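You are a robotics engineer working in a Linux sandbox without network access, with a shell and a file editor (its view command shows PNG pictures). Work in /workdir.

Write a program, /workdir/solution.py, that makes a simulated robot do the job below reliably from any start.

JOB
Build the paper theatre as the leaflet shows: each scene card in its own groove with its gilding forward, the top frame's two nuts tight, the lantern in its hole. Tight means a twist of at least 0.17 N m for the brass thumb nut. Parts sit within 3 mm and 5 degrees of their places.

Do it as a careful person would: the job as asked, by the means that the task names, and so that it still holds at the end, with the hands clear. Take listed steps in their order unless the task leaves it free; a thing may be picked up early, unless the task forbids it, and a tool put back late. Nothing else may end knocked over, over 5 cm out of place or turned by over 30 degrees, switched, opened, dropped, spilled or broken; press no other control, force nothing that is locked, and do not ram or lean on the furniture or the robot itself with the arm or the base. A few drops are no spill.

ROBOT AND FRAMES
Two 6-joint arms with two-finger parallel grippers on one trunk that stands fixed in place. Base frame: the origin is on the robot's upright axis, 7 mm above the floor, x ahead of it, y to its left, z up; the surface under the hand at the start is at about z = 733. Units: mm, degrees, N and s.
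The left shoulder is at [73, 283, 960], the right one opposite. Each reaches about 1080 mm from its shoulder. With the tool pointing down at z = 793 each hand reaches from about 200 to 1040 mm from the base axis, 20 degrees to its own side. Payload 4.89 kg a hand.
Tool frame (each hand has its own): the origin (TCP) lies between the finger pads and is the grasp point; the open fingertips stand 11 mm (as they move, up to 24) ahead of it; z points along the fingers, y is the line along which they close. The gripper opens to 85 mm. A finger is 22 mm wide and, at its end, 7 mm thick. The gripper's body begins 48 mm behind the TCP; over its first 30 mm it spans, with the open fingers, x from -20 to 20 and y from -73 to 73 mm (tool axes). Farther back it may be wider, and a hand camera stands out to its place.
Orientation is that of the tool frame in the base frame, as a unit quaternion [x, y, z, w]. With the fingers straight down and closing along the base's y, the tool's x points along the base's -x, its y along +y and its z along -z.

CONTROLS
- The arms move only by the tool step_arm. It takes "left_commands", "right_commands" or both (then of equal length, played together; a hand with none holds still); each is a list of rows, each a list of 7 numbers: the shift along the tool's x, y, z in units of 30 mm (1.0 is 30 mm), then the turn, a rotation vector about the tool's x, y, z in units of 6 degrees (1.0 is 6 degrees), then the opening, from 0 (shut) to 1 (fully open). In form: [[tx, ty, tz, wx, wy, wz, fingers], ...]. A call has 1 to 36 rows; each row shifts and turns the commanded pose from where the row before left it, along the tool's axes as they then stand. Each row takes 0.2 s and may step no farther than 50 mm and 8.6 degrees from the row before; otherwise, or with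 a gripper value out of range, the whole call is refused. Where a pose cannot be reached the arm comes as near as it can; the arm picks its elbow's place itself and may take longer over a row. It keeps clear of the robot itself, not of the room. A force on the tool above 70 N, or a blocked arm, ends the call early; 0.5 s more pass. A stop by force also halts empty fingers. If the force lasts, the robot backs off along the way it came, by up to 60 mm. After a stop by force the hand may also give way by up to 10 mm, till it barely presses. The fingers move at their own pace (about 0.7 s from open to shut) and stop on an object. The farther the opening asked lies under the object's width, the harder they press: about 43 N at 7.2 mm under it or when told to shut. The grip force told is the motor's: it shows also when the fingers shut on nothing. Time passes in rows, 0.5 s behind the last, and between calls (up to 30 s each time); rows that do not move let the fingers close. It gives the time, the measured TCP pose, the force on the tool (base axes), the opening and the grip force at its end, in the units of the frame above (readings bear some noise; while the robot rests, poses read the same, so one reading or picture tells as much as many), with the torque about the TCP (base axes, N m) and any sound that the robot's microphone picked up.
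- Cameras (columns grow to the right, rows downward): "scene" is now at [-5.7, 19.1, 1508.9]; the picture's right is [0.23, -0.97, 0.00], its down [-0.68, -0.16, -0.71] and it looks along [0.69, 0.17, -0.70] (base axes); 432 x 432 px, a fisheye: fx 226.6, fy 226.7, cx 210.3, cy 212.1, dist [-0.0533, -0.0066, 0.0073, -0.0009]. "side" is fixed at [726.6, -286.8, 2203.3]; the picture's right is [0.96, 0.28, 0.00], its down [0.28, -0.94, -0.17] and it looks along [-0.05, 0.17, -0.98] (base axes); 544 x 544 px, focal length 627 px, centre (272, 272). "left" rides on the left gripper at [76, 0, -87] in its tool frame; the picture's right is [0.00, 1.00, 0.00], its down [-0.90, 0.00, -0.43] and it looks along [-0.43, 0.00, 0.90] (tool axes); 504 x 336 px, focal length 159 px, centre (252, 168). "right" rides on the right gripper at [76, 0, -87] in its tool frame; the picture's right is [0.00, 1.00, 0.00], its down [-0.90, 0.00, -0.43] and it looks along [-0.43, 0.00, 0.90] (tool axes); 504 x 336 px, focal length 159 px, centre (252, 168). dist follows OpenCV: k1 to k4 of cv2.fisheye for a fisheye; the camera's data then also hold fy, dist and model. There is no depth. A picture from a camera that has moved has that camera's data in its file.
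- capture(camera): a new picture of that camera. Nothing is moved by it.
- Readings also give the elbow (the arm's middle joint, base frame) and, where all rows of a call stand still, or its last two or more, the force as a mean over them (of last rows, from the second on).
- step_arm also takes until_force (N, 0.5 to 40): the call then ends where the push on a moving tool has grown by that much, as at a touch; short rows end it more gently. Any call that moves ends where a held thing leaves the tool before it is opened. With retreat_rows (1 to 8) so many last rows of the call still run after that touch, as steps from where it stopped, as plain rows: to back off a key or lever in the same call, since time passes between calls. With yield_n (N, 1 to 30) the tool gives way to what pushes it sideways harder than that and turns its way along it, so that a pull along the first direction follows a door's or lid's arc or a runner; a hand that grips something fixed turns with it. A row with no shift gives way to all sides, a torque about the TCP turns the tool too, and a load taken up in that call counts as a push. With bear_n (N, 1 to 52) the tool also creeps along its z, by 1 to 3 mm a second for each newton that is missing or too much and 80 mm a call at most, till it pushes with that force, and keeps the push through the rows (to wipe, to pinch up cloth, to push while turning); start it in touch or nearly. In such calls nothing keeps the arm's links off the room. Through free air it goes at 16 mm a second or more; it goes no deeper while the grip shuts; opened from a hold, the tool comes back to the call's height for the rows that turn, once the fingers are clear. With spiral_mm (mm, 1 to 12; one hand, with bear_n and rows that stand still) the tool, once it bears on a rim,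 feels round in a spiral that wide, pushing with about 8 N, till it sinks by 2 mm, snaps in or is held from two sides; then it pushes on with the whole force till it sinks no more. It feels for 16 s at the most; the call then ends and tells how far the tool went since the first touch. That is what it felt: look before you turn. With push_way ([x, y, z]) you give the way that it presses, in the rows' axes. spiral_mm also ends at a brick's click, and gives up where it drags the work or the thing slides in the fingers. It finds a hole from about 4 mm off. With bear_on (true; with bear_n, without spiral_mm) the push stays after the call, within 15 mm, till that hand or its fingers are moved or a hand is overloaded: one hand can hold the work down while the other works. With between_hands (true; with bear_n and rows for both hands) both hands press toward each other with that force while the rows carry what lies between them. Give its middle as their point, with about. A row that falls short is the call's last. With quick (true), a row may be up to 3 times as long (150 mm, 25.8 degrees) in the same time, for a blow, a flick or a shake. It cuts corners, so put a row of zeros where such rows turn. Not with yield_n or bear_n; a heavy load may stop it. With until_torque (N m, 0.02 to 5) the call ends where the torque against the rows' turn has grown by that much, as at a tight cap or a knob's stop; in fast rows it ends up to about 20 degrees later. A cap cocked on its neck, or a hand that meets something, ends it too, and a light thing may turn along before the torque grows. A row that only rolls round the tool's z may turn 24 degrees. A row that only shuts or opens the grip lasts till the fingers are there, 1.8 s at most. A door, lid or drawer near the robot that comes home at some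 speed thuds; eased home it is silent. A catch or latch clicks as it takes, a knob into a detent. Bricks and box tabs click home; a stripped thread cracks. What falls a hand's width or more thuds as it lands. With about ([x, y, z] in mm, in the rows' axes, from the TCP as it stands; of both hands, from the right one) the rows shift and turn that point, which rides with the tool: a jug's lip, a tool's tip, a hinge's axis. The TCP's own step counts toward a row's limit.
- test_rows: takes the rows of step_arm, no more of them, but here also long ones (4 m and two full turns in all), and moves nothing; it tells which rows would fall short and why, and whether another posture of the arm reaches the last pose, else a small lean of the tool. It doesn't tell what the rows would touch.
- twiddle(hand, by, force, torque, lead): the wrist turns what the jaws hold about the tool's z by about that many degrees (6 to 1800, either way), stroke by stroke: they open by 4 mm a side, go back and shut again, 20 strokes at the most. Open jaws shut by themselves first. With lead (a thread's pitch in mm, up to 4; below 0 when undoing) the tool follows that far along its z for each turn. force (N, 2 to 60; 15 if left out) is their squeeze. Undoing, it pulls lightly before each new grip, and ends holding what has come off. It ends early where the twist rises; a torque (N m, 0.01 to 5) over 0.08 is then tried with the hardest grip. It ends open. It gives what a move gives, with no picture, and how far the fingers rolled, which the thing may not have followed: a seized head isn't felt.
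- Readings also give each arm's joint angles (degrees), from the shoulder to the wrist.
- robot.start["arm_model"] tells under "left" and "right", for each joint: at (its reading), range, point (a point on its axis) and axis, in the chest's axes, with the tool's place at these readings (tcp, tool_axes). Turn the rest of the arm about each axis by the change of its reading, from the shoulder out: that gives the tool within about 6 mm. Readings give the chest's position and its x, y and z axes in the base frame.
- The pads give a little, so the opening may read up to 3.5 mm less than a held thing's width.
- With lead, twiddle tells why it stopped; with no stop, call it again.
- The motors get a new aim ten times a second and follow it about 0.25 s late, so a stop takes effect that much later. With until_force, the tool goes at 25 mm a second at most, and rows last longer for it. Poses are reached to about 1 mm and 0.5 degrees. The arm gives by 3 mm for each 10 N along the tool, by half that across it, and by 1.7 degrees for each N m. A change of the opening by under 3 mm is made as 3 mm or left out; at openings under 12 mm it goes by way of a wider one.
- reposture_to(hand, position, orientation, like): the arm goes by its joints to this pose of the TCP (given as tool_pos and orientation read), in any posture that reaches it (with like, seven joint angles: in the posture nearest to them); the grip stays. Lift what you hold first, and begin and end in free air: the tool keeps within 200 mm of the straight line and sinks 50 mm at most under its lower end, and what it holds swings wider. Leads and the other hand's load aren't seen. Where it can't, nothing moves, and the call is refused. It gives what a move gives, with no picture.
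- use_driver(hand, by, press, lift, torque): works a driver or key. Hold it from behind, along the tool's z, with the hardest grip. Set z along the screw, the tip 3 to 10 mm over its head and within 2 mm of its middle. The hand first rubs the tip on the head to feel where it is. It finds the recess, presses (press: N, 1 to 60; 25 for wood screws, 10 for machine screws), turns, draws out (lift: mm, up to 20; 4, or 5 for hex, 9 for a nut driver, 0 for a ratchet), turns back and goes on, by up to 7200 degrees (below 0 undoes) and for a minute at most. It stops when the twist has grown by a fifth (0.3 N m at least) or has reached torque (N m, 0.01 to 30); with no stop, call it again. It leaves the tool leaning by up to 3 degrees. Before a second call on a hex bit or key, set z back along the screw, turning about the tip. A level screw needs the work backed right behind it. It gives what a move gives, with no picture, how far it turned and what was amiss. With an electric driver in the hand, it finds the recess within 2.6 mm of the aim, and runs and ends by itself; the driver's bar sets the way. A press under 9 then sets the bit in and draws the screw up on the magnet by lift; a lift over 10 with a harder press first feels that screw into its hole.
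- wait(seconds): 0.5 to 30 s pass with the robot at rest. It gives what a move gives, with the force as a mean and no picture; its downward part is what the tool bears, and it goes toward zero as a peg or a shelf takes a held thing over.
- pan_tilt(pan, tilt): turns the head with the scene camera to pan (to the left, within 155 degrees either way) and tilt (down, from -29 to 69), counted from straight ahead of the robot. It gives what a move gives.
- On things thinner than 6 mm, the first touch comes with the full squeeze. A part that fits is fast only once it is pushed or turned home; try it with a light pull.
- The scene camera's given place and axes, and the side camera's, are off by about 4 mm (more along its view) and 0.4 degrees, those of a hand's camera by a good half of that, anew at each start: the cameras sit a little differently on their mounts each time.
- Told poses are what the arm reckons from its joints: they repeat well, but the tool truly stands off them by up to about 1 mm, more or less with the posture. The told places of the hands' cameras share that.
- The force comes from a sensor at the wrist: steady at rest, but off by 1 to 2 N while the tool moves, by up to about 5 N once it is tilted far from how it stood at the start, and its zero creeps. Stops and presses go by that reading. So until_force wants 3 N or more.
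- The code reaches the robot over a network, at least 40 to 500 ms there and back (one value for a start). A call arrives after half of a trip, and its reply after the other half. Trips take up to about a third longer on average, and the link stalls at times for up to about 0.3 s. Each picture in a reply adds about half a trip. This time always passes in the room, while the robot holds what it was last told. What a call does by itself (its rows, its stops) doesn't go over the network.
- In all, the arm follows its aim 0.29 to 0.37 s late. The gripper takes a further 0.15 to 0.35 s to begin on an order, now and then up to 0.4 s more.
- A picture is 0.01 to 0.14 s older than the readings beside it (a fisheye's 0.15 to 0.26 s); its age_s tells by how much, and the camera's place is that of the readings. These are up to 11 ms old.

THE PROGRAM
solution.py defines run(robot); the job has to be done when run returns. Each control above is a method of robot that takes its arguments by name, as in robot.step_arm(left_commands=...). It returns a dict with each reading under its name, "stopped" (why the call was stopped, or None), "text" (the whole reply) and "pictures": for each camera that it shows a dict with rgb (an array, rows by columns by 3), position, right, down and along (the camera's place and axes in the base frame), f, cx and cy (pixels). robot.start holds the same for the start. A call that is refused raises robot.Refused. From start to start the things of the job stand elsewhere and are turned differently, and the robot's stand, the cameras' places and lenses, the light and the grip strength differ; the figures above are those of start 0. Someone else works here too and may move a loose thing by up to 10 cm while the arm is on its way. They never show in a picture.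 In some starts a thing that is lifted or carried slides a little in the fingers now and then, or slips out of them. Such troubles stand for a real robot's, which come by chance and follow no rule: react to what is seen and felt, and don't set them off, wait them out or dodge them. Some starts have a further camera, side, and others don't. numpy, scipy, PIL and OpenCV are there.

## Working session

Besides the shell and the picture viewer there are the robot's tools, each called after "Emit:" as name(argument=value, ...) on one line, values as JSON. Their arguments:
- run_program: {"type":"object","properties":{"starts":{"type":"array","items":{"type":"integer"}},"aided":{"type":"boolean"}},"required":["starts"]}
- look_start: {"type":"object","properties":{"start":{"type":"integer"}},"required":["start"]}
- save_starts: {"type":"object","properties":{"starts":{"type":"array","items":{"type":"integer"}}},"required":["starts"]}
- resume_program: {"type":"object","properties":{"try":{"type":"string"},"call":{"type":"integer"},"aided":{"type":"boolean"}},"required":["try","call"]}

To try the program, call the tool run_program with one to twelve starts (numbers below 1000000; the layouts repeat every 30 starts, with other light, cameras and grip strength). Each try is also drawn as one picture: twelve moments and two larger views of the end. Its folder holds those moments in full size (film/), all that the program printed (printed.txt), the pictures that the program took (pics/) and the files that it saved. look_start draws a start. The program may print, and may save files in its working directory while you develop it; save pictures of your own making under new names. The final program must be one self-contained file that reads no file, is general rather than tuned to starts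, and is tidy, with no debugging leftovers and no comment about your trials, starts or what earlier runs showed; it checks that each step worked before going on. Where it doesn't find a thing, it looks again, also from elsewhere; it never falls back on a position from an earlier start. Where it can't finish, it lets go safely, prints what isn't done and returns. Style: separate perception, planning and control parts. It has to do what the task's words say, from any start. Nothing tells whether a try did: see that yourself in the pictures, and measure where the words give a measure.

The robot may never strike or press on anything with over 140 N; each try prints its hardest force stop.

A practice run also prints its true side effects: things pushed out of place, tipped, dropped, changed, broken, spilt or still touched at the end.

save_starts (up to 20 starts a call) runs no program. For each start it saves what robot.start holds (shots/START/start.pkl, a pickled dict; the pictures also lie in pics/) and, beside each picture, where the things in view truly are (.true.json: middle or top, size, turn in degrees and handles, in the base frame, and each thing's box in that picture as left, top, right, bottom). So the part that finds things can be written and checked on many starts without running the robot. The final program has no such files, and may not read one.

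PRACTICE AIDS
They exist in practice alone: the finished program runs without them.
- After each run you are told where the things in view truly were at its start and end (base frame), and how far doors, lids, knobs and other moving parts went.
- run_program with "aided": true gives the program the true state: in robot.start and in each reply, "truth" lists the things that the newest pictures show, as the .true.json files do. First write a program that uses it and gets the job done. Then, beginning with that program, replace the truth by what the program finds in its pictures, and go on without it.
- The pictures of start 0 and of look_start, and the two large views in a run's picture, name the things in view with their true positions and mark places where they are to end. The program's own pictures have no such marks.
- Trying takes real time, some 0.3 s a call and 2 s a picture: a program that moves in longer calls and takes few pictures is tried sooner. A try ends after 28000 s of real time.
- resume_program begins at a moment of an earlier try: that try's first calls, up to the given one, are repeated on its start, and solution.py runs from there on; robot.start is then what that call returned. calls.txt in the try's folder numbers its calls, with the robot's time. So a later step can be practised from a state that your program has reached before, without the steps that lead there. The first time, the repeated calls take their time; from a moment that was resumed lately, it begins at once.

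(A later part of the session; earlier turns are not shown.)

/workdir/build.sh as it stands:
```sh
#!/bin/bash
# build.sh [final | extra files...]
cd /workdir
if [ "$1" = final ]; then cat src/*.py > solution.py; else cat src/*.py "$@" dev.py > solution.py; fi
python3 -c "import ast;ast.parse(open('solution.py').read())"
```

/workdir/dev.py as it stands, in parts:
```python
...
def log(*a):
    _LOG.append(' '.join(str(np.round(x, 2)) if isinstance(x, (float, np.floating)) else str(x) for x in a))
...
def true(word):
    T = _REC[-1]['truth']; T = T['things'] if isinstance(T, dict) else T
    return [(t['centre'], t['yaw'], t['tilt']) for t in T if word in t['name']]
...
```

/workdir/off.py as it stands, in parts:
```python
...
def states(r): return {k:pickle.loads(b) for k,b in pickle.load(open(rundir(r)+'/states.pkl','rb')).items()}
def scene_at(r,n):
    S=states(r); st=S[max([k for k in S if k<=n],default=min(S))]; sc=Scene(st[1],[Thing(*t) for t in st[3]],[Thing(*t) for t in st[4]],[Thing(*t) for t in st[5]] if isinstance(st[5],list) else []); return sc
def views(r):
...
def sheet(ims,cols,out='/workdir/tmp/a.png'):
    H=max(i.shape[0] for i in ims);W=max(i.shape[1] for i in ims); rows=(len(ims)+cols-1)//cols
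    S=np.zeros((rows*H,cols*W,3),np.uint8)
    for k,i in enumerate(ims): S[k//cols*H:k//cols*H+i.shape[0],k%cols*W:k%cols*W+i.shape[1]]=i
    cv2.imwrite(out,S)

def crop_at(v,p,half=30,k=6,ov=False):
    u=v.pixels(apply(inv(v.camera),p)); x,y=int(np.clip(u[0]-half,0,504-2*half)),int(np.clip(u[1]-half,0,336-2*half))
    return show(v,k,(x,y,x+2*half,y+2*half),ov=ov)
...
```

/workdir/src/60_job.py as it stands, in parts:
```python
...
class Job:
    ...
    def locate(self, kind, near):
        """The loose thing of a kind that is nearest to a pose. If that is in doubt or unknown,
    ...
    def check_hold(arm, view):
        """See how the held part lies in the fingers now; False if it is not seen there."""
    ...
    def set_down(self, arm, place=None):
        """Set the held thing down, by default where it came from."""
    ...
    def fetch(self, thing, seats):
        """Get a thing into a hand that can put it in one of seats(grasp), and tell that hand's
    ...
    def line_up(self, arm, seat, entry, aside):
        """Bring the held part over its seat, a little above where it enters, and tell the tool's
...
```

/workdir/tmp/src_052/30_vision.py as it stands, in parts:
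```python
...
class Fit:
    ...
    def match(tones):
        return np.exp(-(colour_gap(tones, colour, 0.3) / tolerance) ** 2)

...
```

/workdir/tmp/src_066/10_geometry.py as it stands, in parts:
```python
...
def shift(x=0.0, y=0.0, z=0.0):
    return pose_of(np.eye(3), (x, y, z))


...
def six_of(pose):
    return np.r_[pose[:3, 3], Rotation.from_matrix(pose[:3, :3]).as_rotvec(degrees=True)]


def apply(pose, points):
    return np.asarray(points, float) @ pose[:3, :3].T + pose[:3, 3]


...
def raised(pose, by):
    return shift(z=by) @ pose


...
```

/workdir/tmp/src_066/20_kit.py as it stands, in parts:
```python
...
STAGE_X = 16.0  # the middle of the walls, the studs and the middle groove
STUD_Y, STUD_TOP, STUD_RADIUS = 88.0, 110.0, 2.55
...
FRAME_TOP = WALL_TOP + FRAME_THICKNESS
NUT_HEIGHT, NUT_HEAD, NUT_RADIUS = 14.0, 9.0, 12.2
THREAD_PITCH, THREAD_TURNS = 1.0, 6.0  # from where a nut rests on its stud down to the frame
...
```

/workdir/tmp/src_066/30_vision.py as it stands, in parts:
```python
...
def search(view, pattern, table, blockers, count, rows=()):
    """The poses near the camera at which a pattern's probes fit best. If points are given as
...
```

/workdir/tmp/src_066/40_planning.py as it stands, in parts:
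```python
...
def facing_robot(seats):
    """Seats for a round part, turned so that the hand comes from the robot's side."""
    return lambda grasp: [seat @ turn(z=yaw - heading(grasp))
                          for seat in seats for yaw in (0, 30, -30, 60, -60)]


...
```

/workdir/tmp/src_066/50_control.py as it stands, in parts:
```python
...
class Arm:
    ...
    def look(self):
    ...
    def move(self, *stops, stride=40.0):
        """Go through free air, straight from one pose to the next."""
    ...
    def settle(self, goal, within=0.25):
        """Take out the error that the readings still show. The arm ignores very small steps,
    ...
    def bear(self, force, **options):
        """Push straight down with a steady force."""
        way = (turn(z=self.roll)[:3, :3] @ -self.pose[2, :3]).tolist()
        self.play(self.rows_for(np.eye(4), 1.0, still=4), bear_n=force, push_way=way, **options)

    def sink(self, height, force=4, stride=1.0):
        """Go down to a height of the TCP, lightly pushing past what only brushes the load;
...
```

```bash
cd /workdir && python3 sm.py 069 | cut -c1-220; awk '/STATE .*fit_nut., 1/,0' runs/069_start103/log.txt | grep -v "fit Nut" | cut -c1-220 | head -70
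```

```text
069_start101 [nut -1@320 p1 h2 ] | lantern@462 [] cpu 43.61
069_start102 [nut -1@309 p1 h2 ] [lantern@444 p1 h2 ] | lantern@444 [] cpu 29.82
069_start103 [nut 1@341 p1 h3 SETDOWN] | nut 1@341 ["TROUBLE ('the theatre is not where it stood',) ['insert:1806', '_lu2:2101', 'line_up:1793', 'update_plinth:1013']"] cpu 24.97
069_start104 [frame@276 p3 h1 gone281 EVENT#302] | lantern@479 [] cpu 51.83
069_start105 [wall 1@23 p1 h2 ] [nut 1@341 p1 h2 ] | lantern@453 [] cpu 28.32
069_start106 [wall -1@50 p1 h2 ] [card fence@209 p2 h1 EVENT#217] | lantern@481 [] cpu 39.03
069_start107 [card hill@100 p2 h1 EVENT#109] | lantern@456 [] cpu 33.76
069_start108  | lantern@440 [] cpu 25.73
069_start109 [card forest@157 p1 h2 ] [card fence@198 p40 h1 EVENT#209 noplan noplan noplan noplan noplan noplan noplan noplan noplan noplan noplan noplan noplan noplan noplan noplan noplan noplan noplan noplan noplan no
069_start110  | lantern@432 [] cpu 26.7
069_start111  | lantern@429 [] cpu 39.85
069_start112 [wall 1@23 p1 h2 ] [nut 1@359 p1 h2 ] | lantern@468 [] cpu 29.21
STATE 341 ('fit_nut', 1)
PLAN nut [ 92.49 463.62  -1.86   0.     0.    -0.11] left grasp [-0.    0.   14.26] pick -0.6 put -0.0 lean 0.0 3.5
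#342 t=773.4 left step_arm n=5  p=[ 429.1  520.7 1061.5] w=41.5 F=[0.3 0.  0.4] M=[0.01 0.03 0.02] G=0.0  
#343 t=777.4 right step_arm n=16  p=[ 428.8 -518.7 1064.3] w=33.5 F=[ 0.8  0.3 -0.3] M=[-0.04  0.1   0.  ] G=0.1  
#344 t=781.4 left step_arm n=16  p=[696.2 406.4 819.1] w=41.5 F=[0.3 0.2 1.4] M=[-0.03  0.02  0.04] G=0.1  
TAKE
#346 t=782.9 left step_arm n=2  p=[698.  406.1 793.6] w=41.5 F=[0.1 0.5 0.7] M=[-0.06  0.    0.02] G=0.1  
#347 t=785.4 left step_arm n=8 {'until_force': 5} p=[698.2 406.2 773.8] w=41.5 F=[0.4 0.  1.2] M=[0.   0.05 0.03] G=0.1  
#348 t=787.8 left step_arm n=5  p=[698.2 406.2 773.7] w=24.5 F=[ 0.2 -0.2  1.3] M=[0.02 0.01 0.04] G=26.8  
#349 t=790.1 left step_arm n=8  p=[697.7 406.1 813.8] w=24.5 F=[ 0.4  0.6 -0.3] M=[-0.09  0.04  0.02] G=26.6  
INHAND Nut 350 [-0.01  0.04 -0.  ] 
#351 t=794.9 left step_arm n=18  p=[615.    5.8 916.5] w=24.5 F=[0.9 0.9 0.2] M=[-0.13  0.12  0.02] G=27.4  
INHAND Nut 352 [ 0.    0.06 -0.  ] 
   fit Group views=[352] x=[ 0.48  0.27  0.96  0.01  0.   -0.07] sd=[0.11 0.11 0.14 0.05 0.05 0.08] sup=0.80 n=210
#353 t=797.1 left step_arm n=5  p=[617.5  31.  909.4] w=24.5 F=[0.1 0.1 0.5] M=[-0.01  0.01  0.04] G=27.0  
INHAND Nut 354 [-0.01  0.05 -0.  ] 
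   fit Group views=[354] x=[ 0.06 -0.32 -0.09  0.02  0.   -0.05] sd=[0.1  0.13 0.13 0.05 0.05 0.07] sup=0.77 n=206
LINEUP [617.06  30.91 889.9 ]
#355 t=799.1 left step_arm n=4  p=[617.4  31.1 908.9] w=24.5 F=[ 0.4  0.2 -0.1] M=[-0.03  0.04  0.04] G=26.7  
#356 t=800.8 left step_arm n=4  p=[617.   30.9 908.3] w=24.5 F=[0.2 0.2 0.3] M=[-0.05  0.    0.03] G=26.6  
#357 t=802.4 left step_arm n=4  p=[617.   30.9 908.5] w=24.5 F=[0.2 0.5 0.5] M=[-0.07  0.02  0.03] G=26.6  
#358 t=804.0 left step_arm n=4  p=[616.9  30.8 908.4] w=24.5 F=[0.4 0.1 0.6] M=[-0.01  0.05  0.03] G=26.9  
#359 t=805.6 left step_arm n=4  p=[617.   30.8 908.1] w=24.5 F=[0.4 0.1 0.3] M=[-0.01  0.04  0.03] G=26.7  
#360 t=807.2 left step_arm n=4  p=[616.9  30.7 908.9] w=24.5 F=[ 0.5 -0.2  0.3] M=[0.03 0.07 0.02] G=26.9  
#361 t=810.0 left step_arm n=14 {'until_force': 4} p=[617.3  30.4 901.8] w=24.5 F=[0.4 0.1 1.3] M=[-0.01  0.05  0.05] G=26.8 stopped in row 11 (left hand): TOUCH 
#362 t=811.8 left step_arm n=5 {'bear_n': 5} p=[617.3  30.3 901.8] w=24.5 F=[-0.1  0.6  4.9] M=[-0.02  0.1   0.06] G=26.9  
#363 t=813.8 left step_arm n=6  p=[616.5   6.7 917.2] w=24.5 F=[ 0.2  0.3 -0.1] M=[-0.05  0.02  0.02] G=27.1  
INHAND Nut 364 [ 0.    0.06 -0.  ] 
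   fit Group views=[364] x=[-0.04 -0.11 -0.14  0.01 -0.01  0.02] sd=[0.11 0.11 0.13 0.05 0.05 0.08] sup=0.78 n=208
#365 t=816.0 left step_arm n=5  p=[617.1  30.6 910.2] w=24.5 F=[0.6 0.1 0.1] M=[-0.02  0.07  0.03] G=26.5  
INHAND Nut 366 [-0.01  0.03 -0.  ] 
   fit Group views=[366] x=[-0.07  0.19  0.4   0.02  0.01 -0.01] sd=[0.11 0.13 0.14 0.05 0.05 0.08] sup=0.77 n=207
LINEUP [616.97  30.99 890.26]
#367 t=818.1 left step_arm n=4  p=[617.1  30.7 908.2] w=24.5 F=[0.2 0.2 0.3] M=[-0.04  0.02  0.04] G=26.8  
#368 t=819.7 left step_arm n=4  p=[617.2  31.8 908.8] w=24.5 F=[0.2 0.2 0.2] M=[-0.03  0.    0.02] G=27.3  
#369 t=821.3 left step_arm n=4  p=[617.   30.3 908.5] w=24.5 F=[0.9 0.5 0.5] M=[-0.06  0.11  0.04] G=26.7  
#370 t=822.9 left step_arm n=4  p=[617.   31.6 908.5] w=24.5 F=[0.5 0.6 0.2] M=[-0.08  0.05  0.04] G=26.6  
#371 t=824.5 left step_arm n=4  p=[616.9  30.2 909.1] w=24.5 F=[-0.3  0.   0.2] M=[ 0.   -0.07  0.03] G=26.9  
#372 t=826.1 left step_arm n=4  p=[617.   31.7 908.5] w=24.5 F=[0.5 0.1 0.2] M=[-0.01  0.04  0.03] G=27.1  
#373 t=828.8 left step_arm n=13 {'until_force': 4} p=[617.   31.4 901.9] w=24.5 F=[0.5 0.  1.1] M=[0.   0.05 0.05] G=26.9 stopped in row 10 (left hand): TOUCH 
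#374 t=830.6 left step_arm n=5 {'bear_n': 5} p=[617.   31.4 901.9] w=24.5 F=[0.  0.4 3.1] M=[-0.02  0.03  0.04] G=26.7  
#375 t=836.8 left step_arm n=5 {'bear_n': 8, 'spiral_mm': 4} p=[613.2  31.1 894.9] w=24.5 F=[ 0.9 -0.1  1.6] M=[0.01 0.01 0.05] G=26.5 stopped in row 5 (left hand): it sank and bears again, or is held from two sides the 
#376 t=838.8 left step_arm n=6  p=[616.9   6.1 918.8] w=24.5 F=[0.  1.  0.2] M=[-0.15  0.    0.03] G=27.3  
INHAND Nut 377 [-0.    0.03 -0.  ] 
   fit Group views=[377] x=[-0.35  2.66  1.08  0.01 -0.01  0.38] sd=[0.11 0.14 0.16 0.05 0.04 0.09] sup=0.59 n=154
#378 t=841.1 left step_arm n=5  p=[616.2  33.8 912. ] w=24.5 F=[0.  0.3 0.5] M=[-0.05 -0.01  0.04] G=26.6  
INHAND Nut 379 [-0.01  0.03 -0.  ] 
   fit Group views=[379] x=[-0.1  -1.1  -0.54  0.02 -0.02 -0.12] sd=[0.11 0.17 0.17 0.05 0.04 0.09] sup=0.50 n=134
LINEUP [616.07  33.73 892.  ]
#380 t=843.1 left step_arm n=4  p=[617.4  33.8 910.1] w=24.5 F=[0.5 0.5 0. ] M=[-0.07  0.04  0.05] G=26.4  
#381 t=844.7 left step_arm n=4  p=[616.1  33.4 909.7] w=24.5 F=[ 0.7 -0.5  1.7] M=[-0.02  0.08  0.03] G=26.3  
#382 t=846.3 left step_arm n=4  p=[617.2  33.4 909.6] w=24.5 F=[0.3 0.  0.7] M=[0.03 0.02 0.03] G=26.9  
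#383 t=847.9 left step_arm n=4  p=[616.1  34.4 909.7] w=24.5 F=[-0.2  0.1  0.4] M=[ 0.   -0.05  0.03] G=27.0  
#384 t=849.5 left step_arm n=4  p=[616.9  33.5 909.8] w=24.5 F=[0.2 0.4 0.4] M=[-0.06  0.    0.04] G=26.6  
#385 t=851.1 left step_arm n=4  p=[616.8  33.3 909.7] w=24.5 F=[0.5 0.6 0.5] M=[-0.09  0.05  0.04] G=26.5  
#386 t=852.6 left step_arm n=13 {'until_force': 4} p=[616.9  33.3 909.7] w=24.5 F=[0.5 0.1 1.3] M=[-0.03  0.07  0.04] G=26.7 stopped in row 4 (left hand): TOUCH 
#387 t=854.4 left step_arm n=5 {'bear_n': 5} p=[616.9  33.3 909.7] w=24.5 F=[0.1 0.7 3.4] M=[-0.08  0.02  0.03] G=27.0  
#388 t=861.6 left step_arm n=5 {'bear_n': 8, 'spiral_mm': 4} p=[613.2  32.8 902. ] w=24.8 F=[ 0.3 -0.2  1.4] M=[0.07 0.02 0.04] G=26.5 stopped in row 5 (left hand): it sank and bears again, or is held from two sides the 
#389 t=863.6 left step_arm n=6  p=[616.2   8.4 921.2] w=25.1 F=[0.  0.4 0.3] M=[-0.05  0.    0.02] G=27.2  
INHAND Nut 390 [-0.01  0.02 -0.  ] 
   fit Group views=[390] x=[ 0.37  0.06  0.23  0.   -0.    0.01] sd=[0.11 0.3  0.34 0.05 0.05 0.12] sup=0.38 n=100
TROUBLE ('the theatre is not where it stood',) ['insert:1806', '_lu2:2101', 'line_up:1793', 'update_plinth:1013']
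SETDOWN
#391 t=868.4 left step_arm n=18  p=[696.3 407.  814.9] w=25.1 F=[0.8 0.3 0.6] M=[-0.04  0.09  0.04] G=27.1  
INHAND Nut 392 [-0.03  0.02 -0.  ] 
#393 t=870.4 left step_arm n=4  p=[698.3 406.7 820.6] w=25.1 F=[ 0.1 -0.1  0.3] M=[0.02 0.01 0.03] G=26.3  
#394 t=872.0 left step_arm n=4  p=[698.4 406.4 819.3] w=25.1 F=[0.  0.4 0.3] M=[-0.07 -0.02  0.03] G=27.1  
#395 t=873.6 left step_arm n=4  p=[697.2 407.1 820.6] w=25.1 F=[0.4 0.4 0. ] M=[-0.06  0.03  0.03] G=26.4  
#396 t=875.2 left step_arm n=4  p=[698.  405.6 819.2] w=25.1 F=[0.3 0.1 0.6] M=[-0.03  0.02  0.04] G=27.2  
#397 t=876.8 left step_arm n=4  p=[698.3 406.8 819.8] w=25.1 F=[0.4 0.2 0.5] M=[-0.02  0.05  0.04] G=27.1  
```

```bash
cd /workdir && awk '/STATE .*fit_nut., 1/,0' runs/069_start109/log.txt | grep -v "fit Nut\|n=4 " | cut -c1-200 | head -36; echo; grep -h "spiral_mm" runs/069_start1{03,09}/log.txt | cut -c130-600; grep "SEATED" runs/069_start1{03,09}/log.txt | cut -c1-120
```

```text
STATE 387 ('fit_nut', 1)
PLAN nut [152.12 137.27  -3.66  -0.    -0.01   0.22] left grasp [-0.    0.   14.26] pick 0.84 put -0.0 lean 0.0 3.5
#388 t=823.5 left step_arm n=5  p=[746.9  -4.  916.7] w=42.4 F=[0.1 0.4 0.3] M=[-0.08 -0.01  0.01] G=0.0  
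#389 t=826.5 left step_arm n=12  p=[851.5 188.8 811.3] w=42.4 F=[0.6 0.9 0.6] M=[-0.13  0.08  0.04] G=0.0  
TAKE
#391 t=827.8 left step_arm n=2  p=[851.4 187.7 785.3] w=42.4 F=[0.7 0.5 1.2] M=[-0.05  0.07  0.05] G=0.1  
#398 t=839.0 left step_arm n=8 {'until_force': 5} p=[851.9 187.9 767.1] w=42.4 F=[0.8 0.9 1.2] M=[-0.14  0.09  0.04] G=0.0  
#399 t=841.1 left step_arm n=5  p=[852.  187.9 767.2] w=24.4 F=[0.6 0.8 1.3] M=[-0.12  0.07  0.04] G=32.0  
#400 t=843.4 left step_arm n=8  p=[851.5 187.9 806.7] w=24.4 F=[ 0.7  0.7 -0.6] M=[-0.09  0.09  0.01] G=32.0  
INHAND Nut 401 [ 0.   -0.05 -0.  ] 
#402 t=846.2 left step_arm n=10  p=[716.9 112.  916.6] w=24.4 F=[ 1.   0.9 -0.3] M=[-0.12  0.12  0.04] G=32.1  
INHAND Nut 403 [-0.01 -0.02 -0.  ] 
   fit Group views=[403] x=[ 0.19 -0.09  0.46  0.01 -0.02 -0.03] sd=[0.11 0.12 0.15 0.05 0.05 0.08] sup=0.76 n=203
#404 t=848.1 left step_arm n=5  p=[716.3 137.1 907.5] w=24.4 F=[-0.2  0.6  0.6] M=[-0.08 -0.04  0.05] G=31.5  
INHAND Nut 405 [-0.   -0.02 -0.  ] 
   fit Group views=[405] x=[-0.   -0.06 -0.37  0.02 -0.04 -0.07] sd=[0.1  0.14 0.14 0.05 0.04 0.07] sup=0.82 n=219
LINEUP [716.43 136.84 887.74]
#412 t=860.8 left step_arm n=13 {'until_force': 4} p=[716.2 137.  890.8] w=24.4 F=[0.2 1.3 0.9] M=[-0.17  0.01  0.05] G=32.3 stopped in row 13 (left hand): TOUCH 
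#413 t=862.5 left step_arm n=5 {'bear_n': 5} p=[716.2 137.  890.8] w=24.4 F=[-0.3  1.5  5. ] M=[-0.15  0.07  0.05] G=31.9  
#414 t=864.4 left step_arm n=6  p=[716.9 111.2 914.5] w=24.7 F=[ 0.5  0.9 -0.1] M=[-0.14  0.07  0.04] G=31.8  
INHAND Nut 415 [-0.03 -0.01 -0.  ] 
   fit Group views=[415] x=[ 0.64  2.43 -0.48  0.01  0.03  0.01] sd=[0.13 0.2  0.21 0.05 0.05 0.1 ] sup=0.55 n=145
#416 t=866.3 left step_arm n=5  p=[717.  138.1 911.7] w=24.7 F=[0.5 1.  0.9] M=[-0.14  0.06  0.05] G=31.4  
INHAND Nut 417 [-0.02  0.    0.  ] 
   fit Group views=[417] x=[ 0.65  1.83 -0.83  0.01  0.02  0.24] sd=[0.13 0.25 0.22 0.05 0.05 0.1 ] sup=0.54 n=144
LINEUP [716.45 136.79 891.69]
#424 t=876.8 left step_arm n=13 {'until_force': 4} p=[716.  137.2 905.6] w=24.7 F=[0.  0.1 1.1] M=[-0.02 -0.03  0.04] G=31.0 stopped in row 4 (left hand): TOUCH 
#425 t=878.5 left step_arm n=5 {'bear_n': 5} p=[716.1 137.1 905.4] w=24.7 F=[-0.7  0.3  4.8] M=[0.   0.01 0.04] G=31.7  
#426 t=884.6 left step_arm n=5 {'bear_n': 8, 'spiral_mm': 4} p=[715.8 141.  898.8] w=24.7 F=[0.5 0.3 1.1] M=[-0.08  0.09  0.05] G=31.5 stopped in row 5 (left hand): it sank and bears again, or is held
#427 t=886.5 left step_arm n=6  p=[716.7 111.8 920.2] w=24.7 F=[ 0.6  1.4 -0.3] M=[-0.19  0.08  0.04] G=31.8  
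INHAND Nut 428 [-0.03 -0.03 -0.  ] 
   fit Group views=[428] x=[ 0.85 -0.15  0.74  0.    0.01  0.11] sd=[0.13 0.26 0.3  0.05 0.05 0.14] sup=0.29 n=77
TROUBLE ('the theatre is not where it stood',) ['insert:1806', '_lu2:2101', 'line_up:1793', 'update_plinth:1013']
#429 t=888.8 right step_arm n=5  p=[ 431.3 -521.2 1053.4] w=12.7 F=[-0.5  0.7 -0.5] M=[-0.09 -0.07 -0.02] G=0.1  
SETDOWN
#430 t=891.9 left step_arm n=12  p=[852.9 187.1 817.3] w=24.7 F=[ 0.7  0.9 -0.1] M=[-0.13  0.1   0.03] G=31.6  

=26.5 stopped in row 5 (left hand): it sank and bears again, or is held from two sides the left tool went since the first touch: [-3.9, -0.3, -7.2]
=26.5 stopped in row 5 (left hand): it sank and bears again, or is held from two sides the left tool went since the first touch: [-3.7, -0.4, -7.6]
=31.5 stopped in row 5 (left hand): it sank and bears again, or is held from two sides the left tool went since the first touch: [-0.2, 3.9, -6.8]
runs/069_start103/log.txt:SEATED wall [ 0.32  0.23 -0.43 -0.18 -0.06 -0.11]
runs/069_start103/log.txt:SEATED wall [ 0.15 -0.32 -0.57  0.21 -0.11 -0.16]
runs/069_start103/log.txt:SEATED frame [ 0.11 -0.43 -0.7  -0.01  0.01 -0.15]
runs/069_start103/log.txt:SEATED nut [ 0.18  0.13  0.61 -0.04  0.04 -0.  ]
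runs/069_start109/log.txt:SEATED wall [ 0.19  0.07  0.37 -0.07 -0.21 -0.2 ]
runs/069_start109/log.txt:SEATED wall [-0.03  0.18 -0.34  0.15 -0.11 -0.1 ]
runs/069_start109/log.txt:SEATED frame [ 0.26  0.43  0.42  0.01 -0.11 -0.08]
runs/069_start109/log.txt:SEATED nut [-0.04  0.13 -0.45  0.05 -0.02  0.  ]
```

```bash
cd /workdir && cat > tmp/x.py <<'EOF'
from off import *
ims=[]
for r in ('069_start103','069_start109'):
    V=views(r); last=max(states(r)); sc=scene_at(r,999)
    for n in [n for n in sorted(V) if n>last+9][:6]:
        v=V[n]; ims.append(crop_at(v,apply(sc.plinth,(16,80,115)),36,3.3,ov=False)[::-1,::-1].copy())
sheet(ims,6)
EOF
./py tmp/x.py
```

```text
(no output)
```

View /workdir/tmp/a.png

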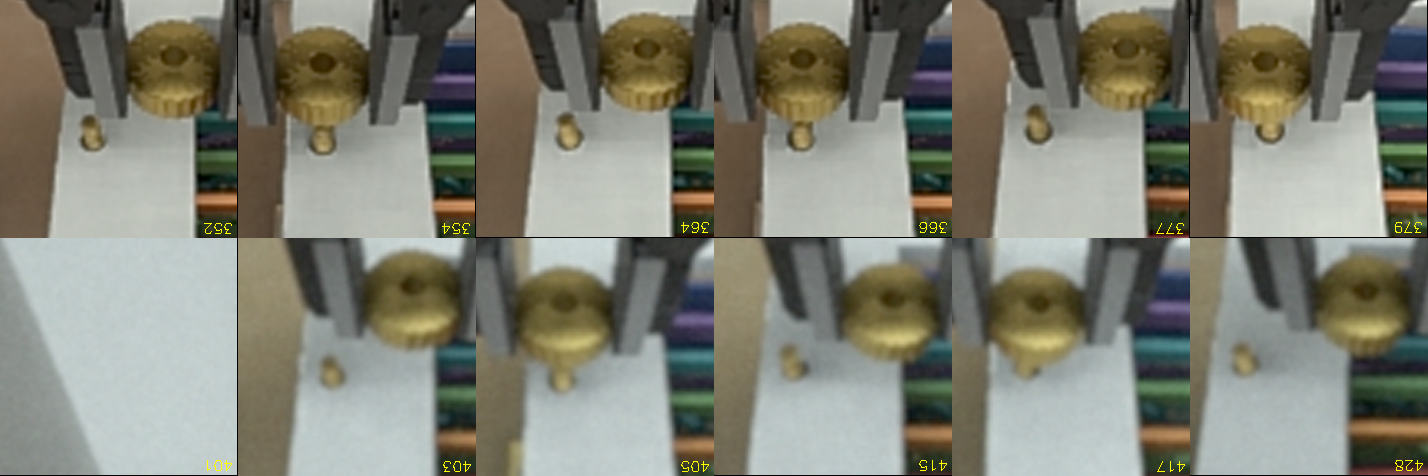

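```bash
cd /workdir && grep "fit Nut" runs/069_start103/log.txt | grep "\[345\|\[350\|\[354" | cut -c1-130|sed -n '1,3p;7p'; grep "spot Nut" runs/069_start103/log.txt; grep "fit Nut" runs/069_start109/log.txt | grep "\[401\|\[405\|\[415" | cut -c1-130 | awk 'NR%4==2'; grep -H "spiral_mm" runs/*/log.txt | grep "w=2[3-7]" | sed -E 's/log.txt:(#[0-9]+).* w=([0-9.]+).*hand\): /\1 \2 /; s/the (left|right) tool went since the first touch//' | cut -c6-150
cat > tmp/x.py <<'EOF'
from off import *
V=views('069_start103'); ims=[]
for n in (21,23,345): ims.append(crop_at(V[n],np.array([698,406,760.]),30,4,ov=n==345))
v=V[350]; ims.append(crop_at(v,apply(v.tool,(0,0,14)),30,4,ov=True))
sheet(ims,4)
EOF
./py tmp/x.py
```

```text
   fit Nut views=[345] x=[ 2.04  0.36 -0.05 -0.    0.   -0.  ] sd=[0.44 0.28 0.68 0.1  0.1  0.1 ] sup=0.65 n=32
   fit Nut views=[345] x=[ 0.21  0.1  -0.15 -0.    0.    0.  ] sd=[0.56 0.28 0.95 0.1  0.1  0.1 ] sup=0.52 n=35
   fit Nut views=[350] x=[-0.09 -0.   -3.92 -0.    0.   -0.  ] sd=[0.29 0.   0.53 0.   0.   0.  ] sup=1.00 n=39
   fit Nut views=[354] x=[-0.09 -0.   -3.7  -0.    0.   -0.  ] sd=[0.29 0.   0.54 0.   0.   0.  ] sup=0.90 n=35
   spot Nut [6, 8, 10, 12] [467.94  -2.5 ] 146;
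   spot Nut [17, 19, 21, 23] [468.45  -1.27] 134; [695.89 405.89] 77;
   fit Nut views=[401] x=[ 0.07 -0.01 -0.11  0.   -0.05 -0.  ] sd=[0.28 0.17 0.47 0.3  0.3  0.3 ] sup=1.00 n=39
   fit Nut views=[405] x=[ 0.03 -0.01  0.14 -0.   -0.02 -0.  ] sd=[0.28 0.18 0.44 0.3  0.29 0.3 ] sup=0.97 n=38
   fit Nut views=[415] x=[ 0.06 -0.1   3.96 -0.03 -0.01 -0.  ] sd=[0.29 0.2  0.48 0.3  0.3  0.3 ] sup=0.92 n=36
051_start36/#355 24.6 it sank and bears again, or is held from two sides : [-1.4, 0.4, -7.1]
056_start36/#566 25.0 it sank and bears again, or is held from two sides : [-1.1, -0.5, -7.2]
069_start103/#375 24.5 it sank and bears again, or is held from two sides : [-3.9, -0.3, -7.2]
069_start103/#388 24.8 it sank and bears again, or is held from two sides : [-3.7, -0.4, -7.6]
069_start109/#426 24.7 it sank and bears again, or is held from two sides : [-0.2, 3.9, -6.8]
```

View /workdir/tmp/a.png

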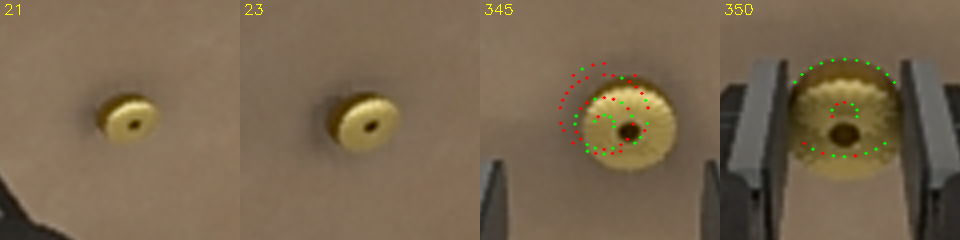

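```bash
cd /workdir && cat > tmp/ns.py <<'EOF'
import glob,re,numpy as np
sup={'Nut':[],'Lantern':[],'Frame':[],'Wall':[]}
for f in sorted(glob.glob('/workdir/runs/0[56]*/log.txt')):
    if f.split('/')[-2][:3] not in ('052','053','064','066','069'): continue
    L=open(f).read().split('\n'); part=None; prev=False; out=[]
    for i,l in enumerate(L):
        if l.startswith('STATE'):
            if part and 'fit_nut' in part and sum(o.startswith('L') for o in out)>1: print(f.split('/')[-2],part[6:10],*out)
            part=l; out=[]
        if l.startswith('PLAN'): prev='FALLEN' not in l
        m=re.match(r'   fit (\w+) views=\[(\d+)\] x=\[(.*?)\].*sup=([\d.]+)',l)
        if m and prev and m[1] in sup:
            x=np.array(m[3].split(),float); sup[m[1]].append((float(m[4]),round(float(np.hypot(*x[:2])),1),f.split('/')[-2][4:]+'#'+m[2])); prev=False
        if l.startswith('LINEUP'): z=float(l.strip(' ]').split()[-1]); out.append(f'L{z}')
        if 'TOUCH' in l and out: out.append('touch%+.1f'%(float(re.search(r'p=\[(.*?)\]',l)[1].split()[-1])-z))
        m=re.match(r'   fit Group .*x=\[(.*?)\]',l)
        if m and out and out[-1].startswith('touch'): out.append('G'+str(np.array(m[1].split(),float)[[0,1,5]].round(1)))
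    
for k,v in sup.items(): print(k,len(v),[s for s in sorted(v) if s[0]>0.4][:12],'far',sorted([s for s in v if s[0]>=.65],key=lambda s:-s[1])[:5])
EOF
python3 tmp/ns.py | cut -c1-640
```

```text
053_start63 388  L881.53 touch+4.7 G[-0.1 -0.3 -0. ] L881.53 touch-2.0 G[-0.  -0.4 -0.1]
064_start66 325  L896.0 touch+7.7 G[-0.5 -0.1  0. ] L895.95 touch+0.8 G[0.2 0.1 0. ]
069_start101 320  L899.27 touch+7.3 G[ 0.2 -0.4 -0.1] L899.49 touch-0.1 G[ 0.2 -0.   0. ]
069_start102 309  L895.08 touch+7.2 G[ 0.3 -0.2  0.1] L894.69 touch+7.0 touch+1.0 G[-0.1  0.   0. ]
069_start105 341  L881.88 touch+6.9 G[ 0.  -0.4  0. ] L881.82 touch-0.0 G[-0.3 -0.2  0.1]
069_start112 359  L880.23 touch+8.9 G[0.2 0.  0. ] L880.11 touch+8.3 touch+2.2 G[ 0.4 -0.  -0.1]
Nut 133 [(0.65, 2.1, 'start103#345'), (0.84, 0.4, 'start63#406'), (0.86, 0.4, 'start63#421'), (0.88, 0.4, 'start55#359'), (0.9, 0.1, 'start109#365'), (0.9, 0.3, 'start79#306'), (0.9, 1.1, 'start41#324'), (0.96, 0.2, 'start41#381'), (0.96, 0.2, 'start52#350'), (0.96, 0.4, 'start58#372'), (0.96, 0.7, 'start61#364'), (0.96, 1.2, 'start49#328')] far [(1.0, 2.1, 'start73#362'), (0.65, 2.1, 'start103#345'), (0.98, 1.8, 'start73#330'), (0.96, 1.7, 'start69#355'), (1.0, 1.5, 'start74#309')]
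Lantern 57 [(0.78, 0.3, 'start102#447'), (0.81, 0.3, 'start108#443'), (0.81, 0.4, 'start62#463'), (0.84, 0.6, 'start104#482'), (0.85, 0.2, 'start59#437'), (0.85, 0.3, 'start33#449'), (0.85, 0.7, 'start61#457'), (0.87, 0.2, 'start86#443'), (0.87, 0.5, 'start78#440'), (0.88, 0.3, 'start74#441'), (0.89, 0.6, 'start85#421'), (0.9, 0.2, 'start107#459')] far [(1.0, 0.7, 'start42#433'), (0.96, 0.7, 'start46#462'), (0.94, 0.7, 'start49#454'), (0.85, 0.7, 'start61#457'), (0.98, 0.7, 'start66#461')]
Frame 64 [(0.72, 0.4, 'start88#273'), (0.76, 1.7, 'start103#281'), (0.79, 1.8, 'start106#311'), (0.8, 0.4, 'start101#285'), (0.8, 1.0, 'start57#282'), (0.8, 1.0, 'start79#267'), (0.81, 0.1, 'start46#301'), (0.81, 0.2, 'start105#280'), (0.81, 0.3, 'start69#317'), (0.81, 0.5, 'start109#325'), (0.81, 0.5, 'start48#273'), (0.81, 0.5, 'start54#289')] far [(0.99, 1.8, 'start33#281'), (0.79, 1.8, 'start106#311'), (0.94, 1.7, 'start62#278'), (0.76, 1.7, 'start103#281'), (0.83, 1.6, 'start80#277')]
Wall 122 [(0.76, 0.9, 'start58#26'), (0.78, 0.6, 'start102#51'), (0.79, 0.2, 'start70#51'), (0.79, 0.6, 'start71#52'), (0.79, 0.7, 'start58#58'), (0.8, 0.8, 'start108#26'), (0.81, 0.5, 'start61#49'), (0.81, 0.8, 'start104#54'), (0.82, 0.4, 'start43#63'), (0.82, 0.5, 'start104#27'), (0.82, 0.5, 'start33#64'), (0.82, 0.6, 'start86#52')] far [(0.93, 2.3, 'start74#27'), (0.95, 1.8, 'start69#31'), (0.89, 1.4, 'start57#26'), (0.83, 1.4, 'start59#27'), (0.89, 1.3, 'start61#26')]
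```

```bash
cd /workdir && cat mkres.py && cat > exp/np1.py <<'EOF'
def resumed(job):
    sc = job.scene
    top = FRAME_TOP + THREAD_TURNS * THREAD_PITCH + NUT_HEIGHT
    seats = facing_robot([shift(STAGE_X, STUD_Y, top)])
    thing = job.locate("nut", sc.plinth @ seats(np.eye(4))[0])
    plan = job.fetch(thing, seats); arm = plan.arm
    for dx, dy in ((0, 0), (0.4, 0.4), (2.5, 0), (-3.5, 0), (0, 3.5), (5.5, 0), (-7, 0)):
        goal = shift(dx, dy) @ job.line_up(arm, plan.seat, 7, -25)
        log('CASE', dx, dy, goal[:3, 3])
        arm.settle(raised(goal, 15))
        if arm.sink(goal[2, 3] + 2):
            arm.bear(8, spiral_mm=4)
        else:
            arm.sink(goal[2, 3] - 5)
        v = arm.look(); log('CASE look', v.n, job.check_hold(arm, v), true('nut'), true('frame'))
        log('CASE measured over seat', six_of(inv(sc.plinth @ plan.seat) @ arm.pose @ arm.hold.measured))
        for k in range(6):
            arm.move(raised(arm.pose, 2.5), stride=1.5)
        v = arm.look(); log('CASE lifted', v.n, true('nut'), true('frame'))
    job.set_down(arm)
EOF
python3 mkres.py 033_start36 325 exp/np1.py || python3 mkres.py runs/033_start36 325 exp/np1.py
```

```text
# mkres.py RUN CALL body.py : builds solution.py that resumes with `job` restored and runs body (a def resumed(job))
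import sys,pickle,glob,base64,subprocess
d=sorted(glob.glob(f'/workdir/runs/{sys.argv[1]}*'))[0]; n=int(sys.argv[2])
blob=pickle.load(open(d+'/states.pkl','rb'))[n]
open('/workdir/tmp/res.py','w').write(f"\n\nimport base64\n_BLOB=base64.b64decode({base64.b64encode(blob)!r})\n"+open(sys.argv[3]).read()+f"\ndef run(robot):\n    resumed(restore(robot,_BLOB,{n}))\n")
subprocess.run(['./build.sh','tmp/res.py'],check=True); print(d,pickle.loads(blob)[0])
/workdir/runs/033_start36 ('fit_nut', 1)
```

Emit:
resume_program(try="033_start36", call=325, aided=true)

```text
start 36: the program ran to its end; ended at 937 s after 167 calls; force stops 0; side effects: none; picture: runs/070_start36/film.png
truly, at the start (base frame, mm): grooved wall middle [607.0, 175.0, 801.0], turned -175.0 degrees; grooved wall middle [608.0, -297.0, 801.0], turned -175.0 degrees; sky scene card middle [559.0, -301.0, 796.0], turned -85.0 degrees; hill scene card middle [519.0, 167.0, 796.0], turned -85.0 degrees; town scene card middle [440.0, 160.0, 796.0], turned -85.0 degrees; forest scene card middle [520.0, -305.0, 796.0], turned -85.0 degrees; fence scene card middle [558.0, 170.0, 796.0], turned -85.0 degrees; curtain scene card middle [482.0, -308.0, 796.0], turned -85.0 degrees; arch scene card middle [478.0, 163.0, 796.0], turned -85.0 degrees; top frame middle [722.0, -293.0, 752.0], turned -76.0 degrees; toy street lantern middle [561.0, -422.0, 787.0], turned -85.0 degrees; brass thumb nut middle [625.0, 350.0, 755.0], turned -24.0 degrees; brass thumb nut middle [756.0, -9.0, 755.0], turned -42.0 degrees; theatre plinth middle [590.0, -63.0, 812.0], turned -85.0 degrees; leaflet middle [923.0, -11.0, 881.0], turned -78.0 degrees; fibre paste jar lid middle [953.0, 491.0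, 810.0], turned -81.0 degrees
truly, at the end (base frame, mm): grooved wall middle [600.0, 8.0, 806.0], turned -85.0 degrees; grooved wall middle [612.0, -130.0, 806.0], turned 95.0 degrees; sky scene card middle [654.0, -57.0, 809.0], turned -85.0 degrees; hill scene card middle [638.0, -58.0, 809.0], turned -85.0 degrees; town scene card middle [622.0, -59.0, 809.0], turned -85.0 degrees; forest scene card middle [606.0, -61.0, 809.0], turned -85.0 degrees; fence scene card middle [591.0, -62.0, 809.0], turned -85.0 degrees; curtain scene card middle [574.0, -63.0, 809.0], turned -85.0 degrees; arch scene card middle [559.0, -65.0, 809.0], turned -85.0 degrees; top frame middle [607.0, -60.0, 859.0], turned 95.0 degrees; toy street lantern middle [561.0, -422.0, 787.0], turned -85.0 degrees; brass thumb nut middle [625.0, 351.0, 755.0], turned -26.0 degrees; brass thumb nut middle [614.0, -148.0, 876.0], turned 18.0 degrees; fibre paste jar middle [953.0, 491.0, 781.0], turned -81.0 degrees; theatre plinth middle [590.0, -62.0, 812.0], turned -85.0 degrees
```

```bash
cd /workdir && cat > tmp/c.py <<'EOF'
import re,sys
lift=False
for l in open(f'/workdir/runs/{sys.argv[1]}/log.txt'):
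    l=l.strip()
    if l.startswith('CASE') or 'TROUBLE' in l:
        print(('\n' if lift else '')+re.sub(r'\.0\b','',l)[:170]); lift='measured' in l
    elif 'spiral' in l: print('   ',l.split('hand): ')[-1][:200])
    elif lift and l.startswith('#'):
        print('  z',re.search(r'p=\[(.*?)\]',l)[1].split()[-1],'F',re.search(r'F=\[(.*?)\]',l)[1].split()[-1],end='')
EOF
python3 tmp/c.py 070_start36
```

```text
CASE 0 0 [599.52  25.94 896.3 ]
CASE look 350 True [([599, 26, 876], -24, 0), ([614, -149, 876], 18, 0)] [([607, -61, 858], 95, 0)]
CASE measured over seat [-0.   -0.19 -0.1   0.11 -0.17  0.01]
  z 896.2 F -2.7  z 899.5 F -0.4  z 901.7 F -0.1  z 904.3 F -0.1  z 906.2 F -0.4  z 909.1 F -0.4
CASE lifted 357 [([599, 26, 889], -24, 0), ([614, -149, 876], 18, 0)] [([607, -61, 858], 95, 0)]
CASE 0.4 0.4 [599.86  26.15 896.25]
CASE look 372 True [([599, 26, 876], -25, 0), ([613, -149, 876], 18, 0)] [([607, -61, 858], 95, 0)]
CASE measured over seat [ 0.51  0.08  0.07  0.34 -0.18 -0.22]
  z 896.3 F -1.7  z 899.2 F 0.1  z 901.8 F -0.3  z 903.5 F 0.  z 906.3 F -0.5  z 908.5 F 0.
CASE lifted 379 [([599, 26, 888], -25, 0), ([613, -149, 876], 18, 0)] [([607, -61, 858], 95, 0)]
CASE 2.5 0 [602.38  26.38 896.86]
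    it sank and bears again, or is held from two sides the left tool went since the first touch: [-3.5, 0.9, -7.1]
CASE look 393 True [([599, 27, 876], -25, 0), ([614, -148, 876], 18, 0)] [([607, -60, 858], 95, 0)]
CASE measured over seat [-0.19  0.42 -0.48 -0.12 -0.16  0.07]
  z 898.8 F -0.2  z 900.7 F -0.4  z 903.2 F 0.1  z 905.7 F -0.7  z 908.4 F 0.  z 910.2 F -0.1
CASE lifted 400 [([599, 27, 890], -25, 0), ([614, -148, 876], 18, 0)] [([607, -60, 858], 95, 0)]
CASE -3.5 0 [596.29  26.93 896.54]
    it sank and bears again, or is held from two sides the left tool went since the first touch: [2.6, -0.4, -7.1]
CASE look 414 True [([598, 27, 876], -25, 0), ([614, -148, 876], 18, 0)] [([606, -60, 858], 95, 0)]
CASE measured over seat [-0.88 -0.3  -0.24  0.02  0.29  0.23]
  z 898.5 F 0.4  z 900.6 F 0.5  z 903.1 F -0.2  z 905.5 F 0.1  z 907.7 F -0.1  z 910.5 F -0.4
CASE lifted 421 [([598, 27, 890], -25, 0), ([614, -148, 876], 18, 0)] [([606, -60, 858], 95, 0)]
CASE 0 3.5 [599.29  30.17 896.67]
    it sank and bears again, or is held from two sides the left tool went since the first touch: [-0.9, -3.1, -7.1]
CASE look 435 True [([598, 27, 876], -25, 0), ([613, -148, 876], 18, 0)] [([606, -60, 858], 95, 0)]
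CASE measured over seat [-0.63  0.11 -0.35 -0.25 -0.6   0.47]
  z 898.5 F 0.2  z 900.9 F 0.6  z 903.6 F 0.3  z 905.4 F 0.  z 907.9 F 0.2  z 910.4 F 0.
CASE lifted 442 [([598, 27, 890], -25, 0), ([613, -148, 876], 18, 0)] [([606, -60, 858], 95, 0)]
CASE 5.5 0 [604.67  26.79 896.38]
    it sank and bears again, or is held from two sides the left tool went since the first touch: [7.9, -3.0, -12.9]
CASE look 451 True [([612, 24, 870], -23, 1), ([613, -148, 876], 18, 0)] [([606, -60, 858], 95, 0)]
CASE measured over seat [12.99 -4.38 -5.72 -0.03 -0.58  1.72]
  z 892. F 0.8  z 894.9 F 0.1  z 897.1 F 0.4  z 899.8 F 0.4  z 902.3 F 0.1  z 904.1 F -0.2
CASE lifted 458 [([612, 24, 884], -23, 1), ([613, -148, 876], 18, 0)] [([606, -60, 858], 95, 0)]
CASE -7 0 [590.92  26.81 896.23]
    it sank and bears again, or is held from two sides the left tool went since the first touch: [-6.2, -3.8, -13.3]
CASE look 472 True [([584, 23, 870], -25, 0), ([614, -148, 876], 18, 0)] [([607, -60, 859], 95, 0)]
CASE measured over seat [-13.1   -2.87  -6.18  -0.32   0.41   0.42]
  z 891.9 F 0.1  z 894.5 F -0.4  z 897.3 F -0.5  z 899. F -0.2  z 901.7 F -0.4  z 904.1 F -0.7
CASE lifted 479 [([584, 23, 884], -25, 0), ([614, -148, 876], 18, 0)] [([607, -60, 859], 95, 0)]
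```

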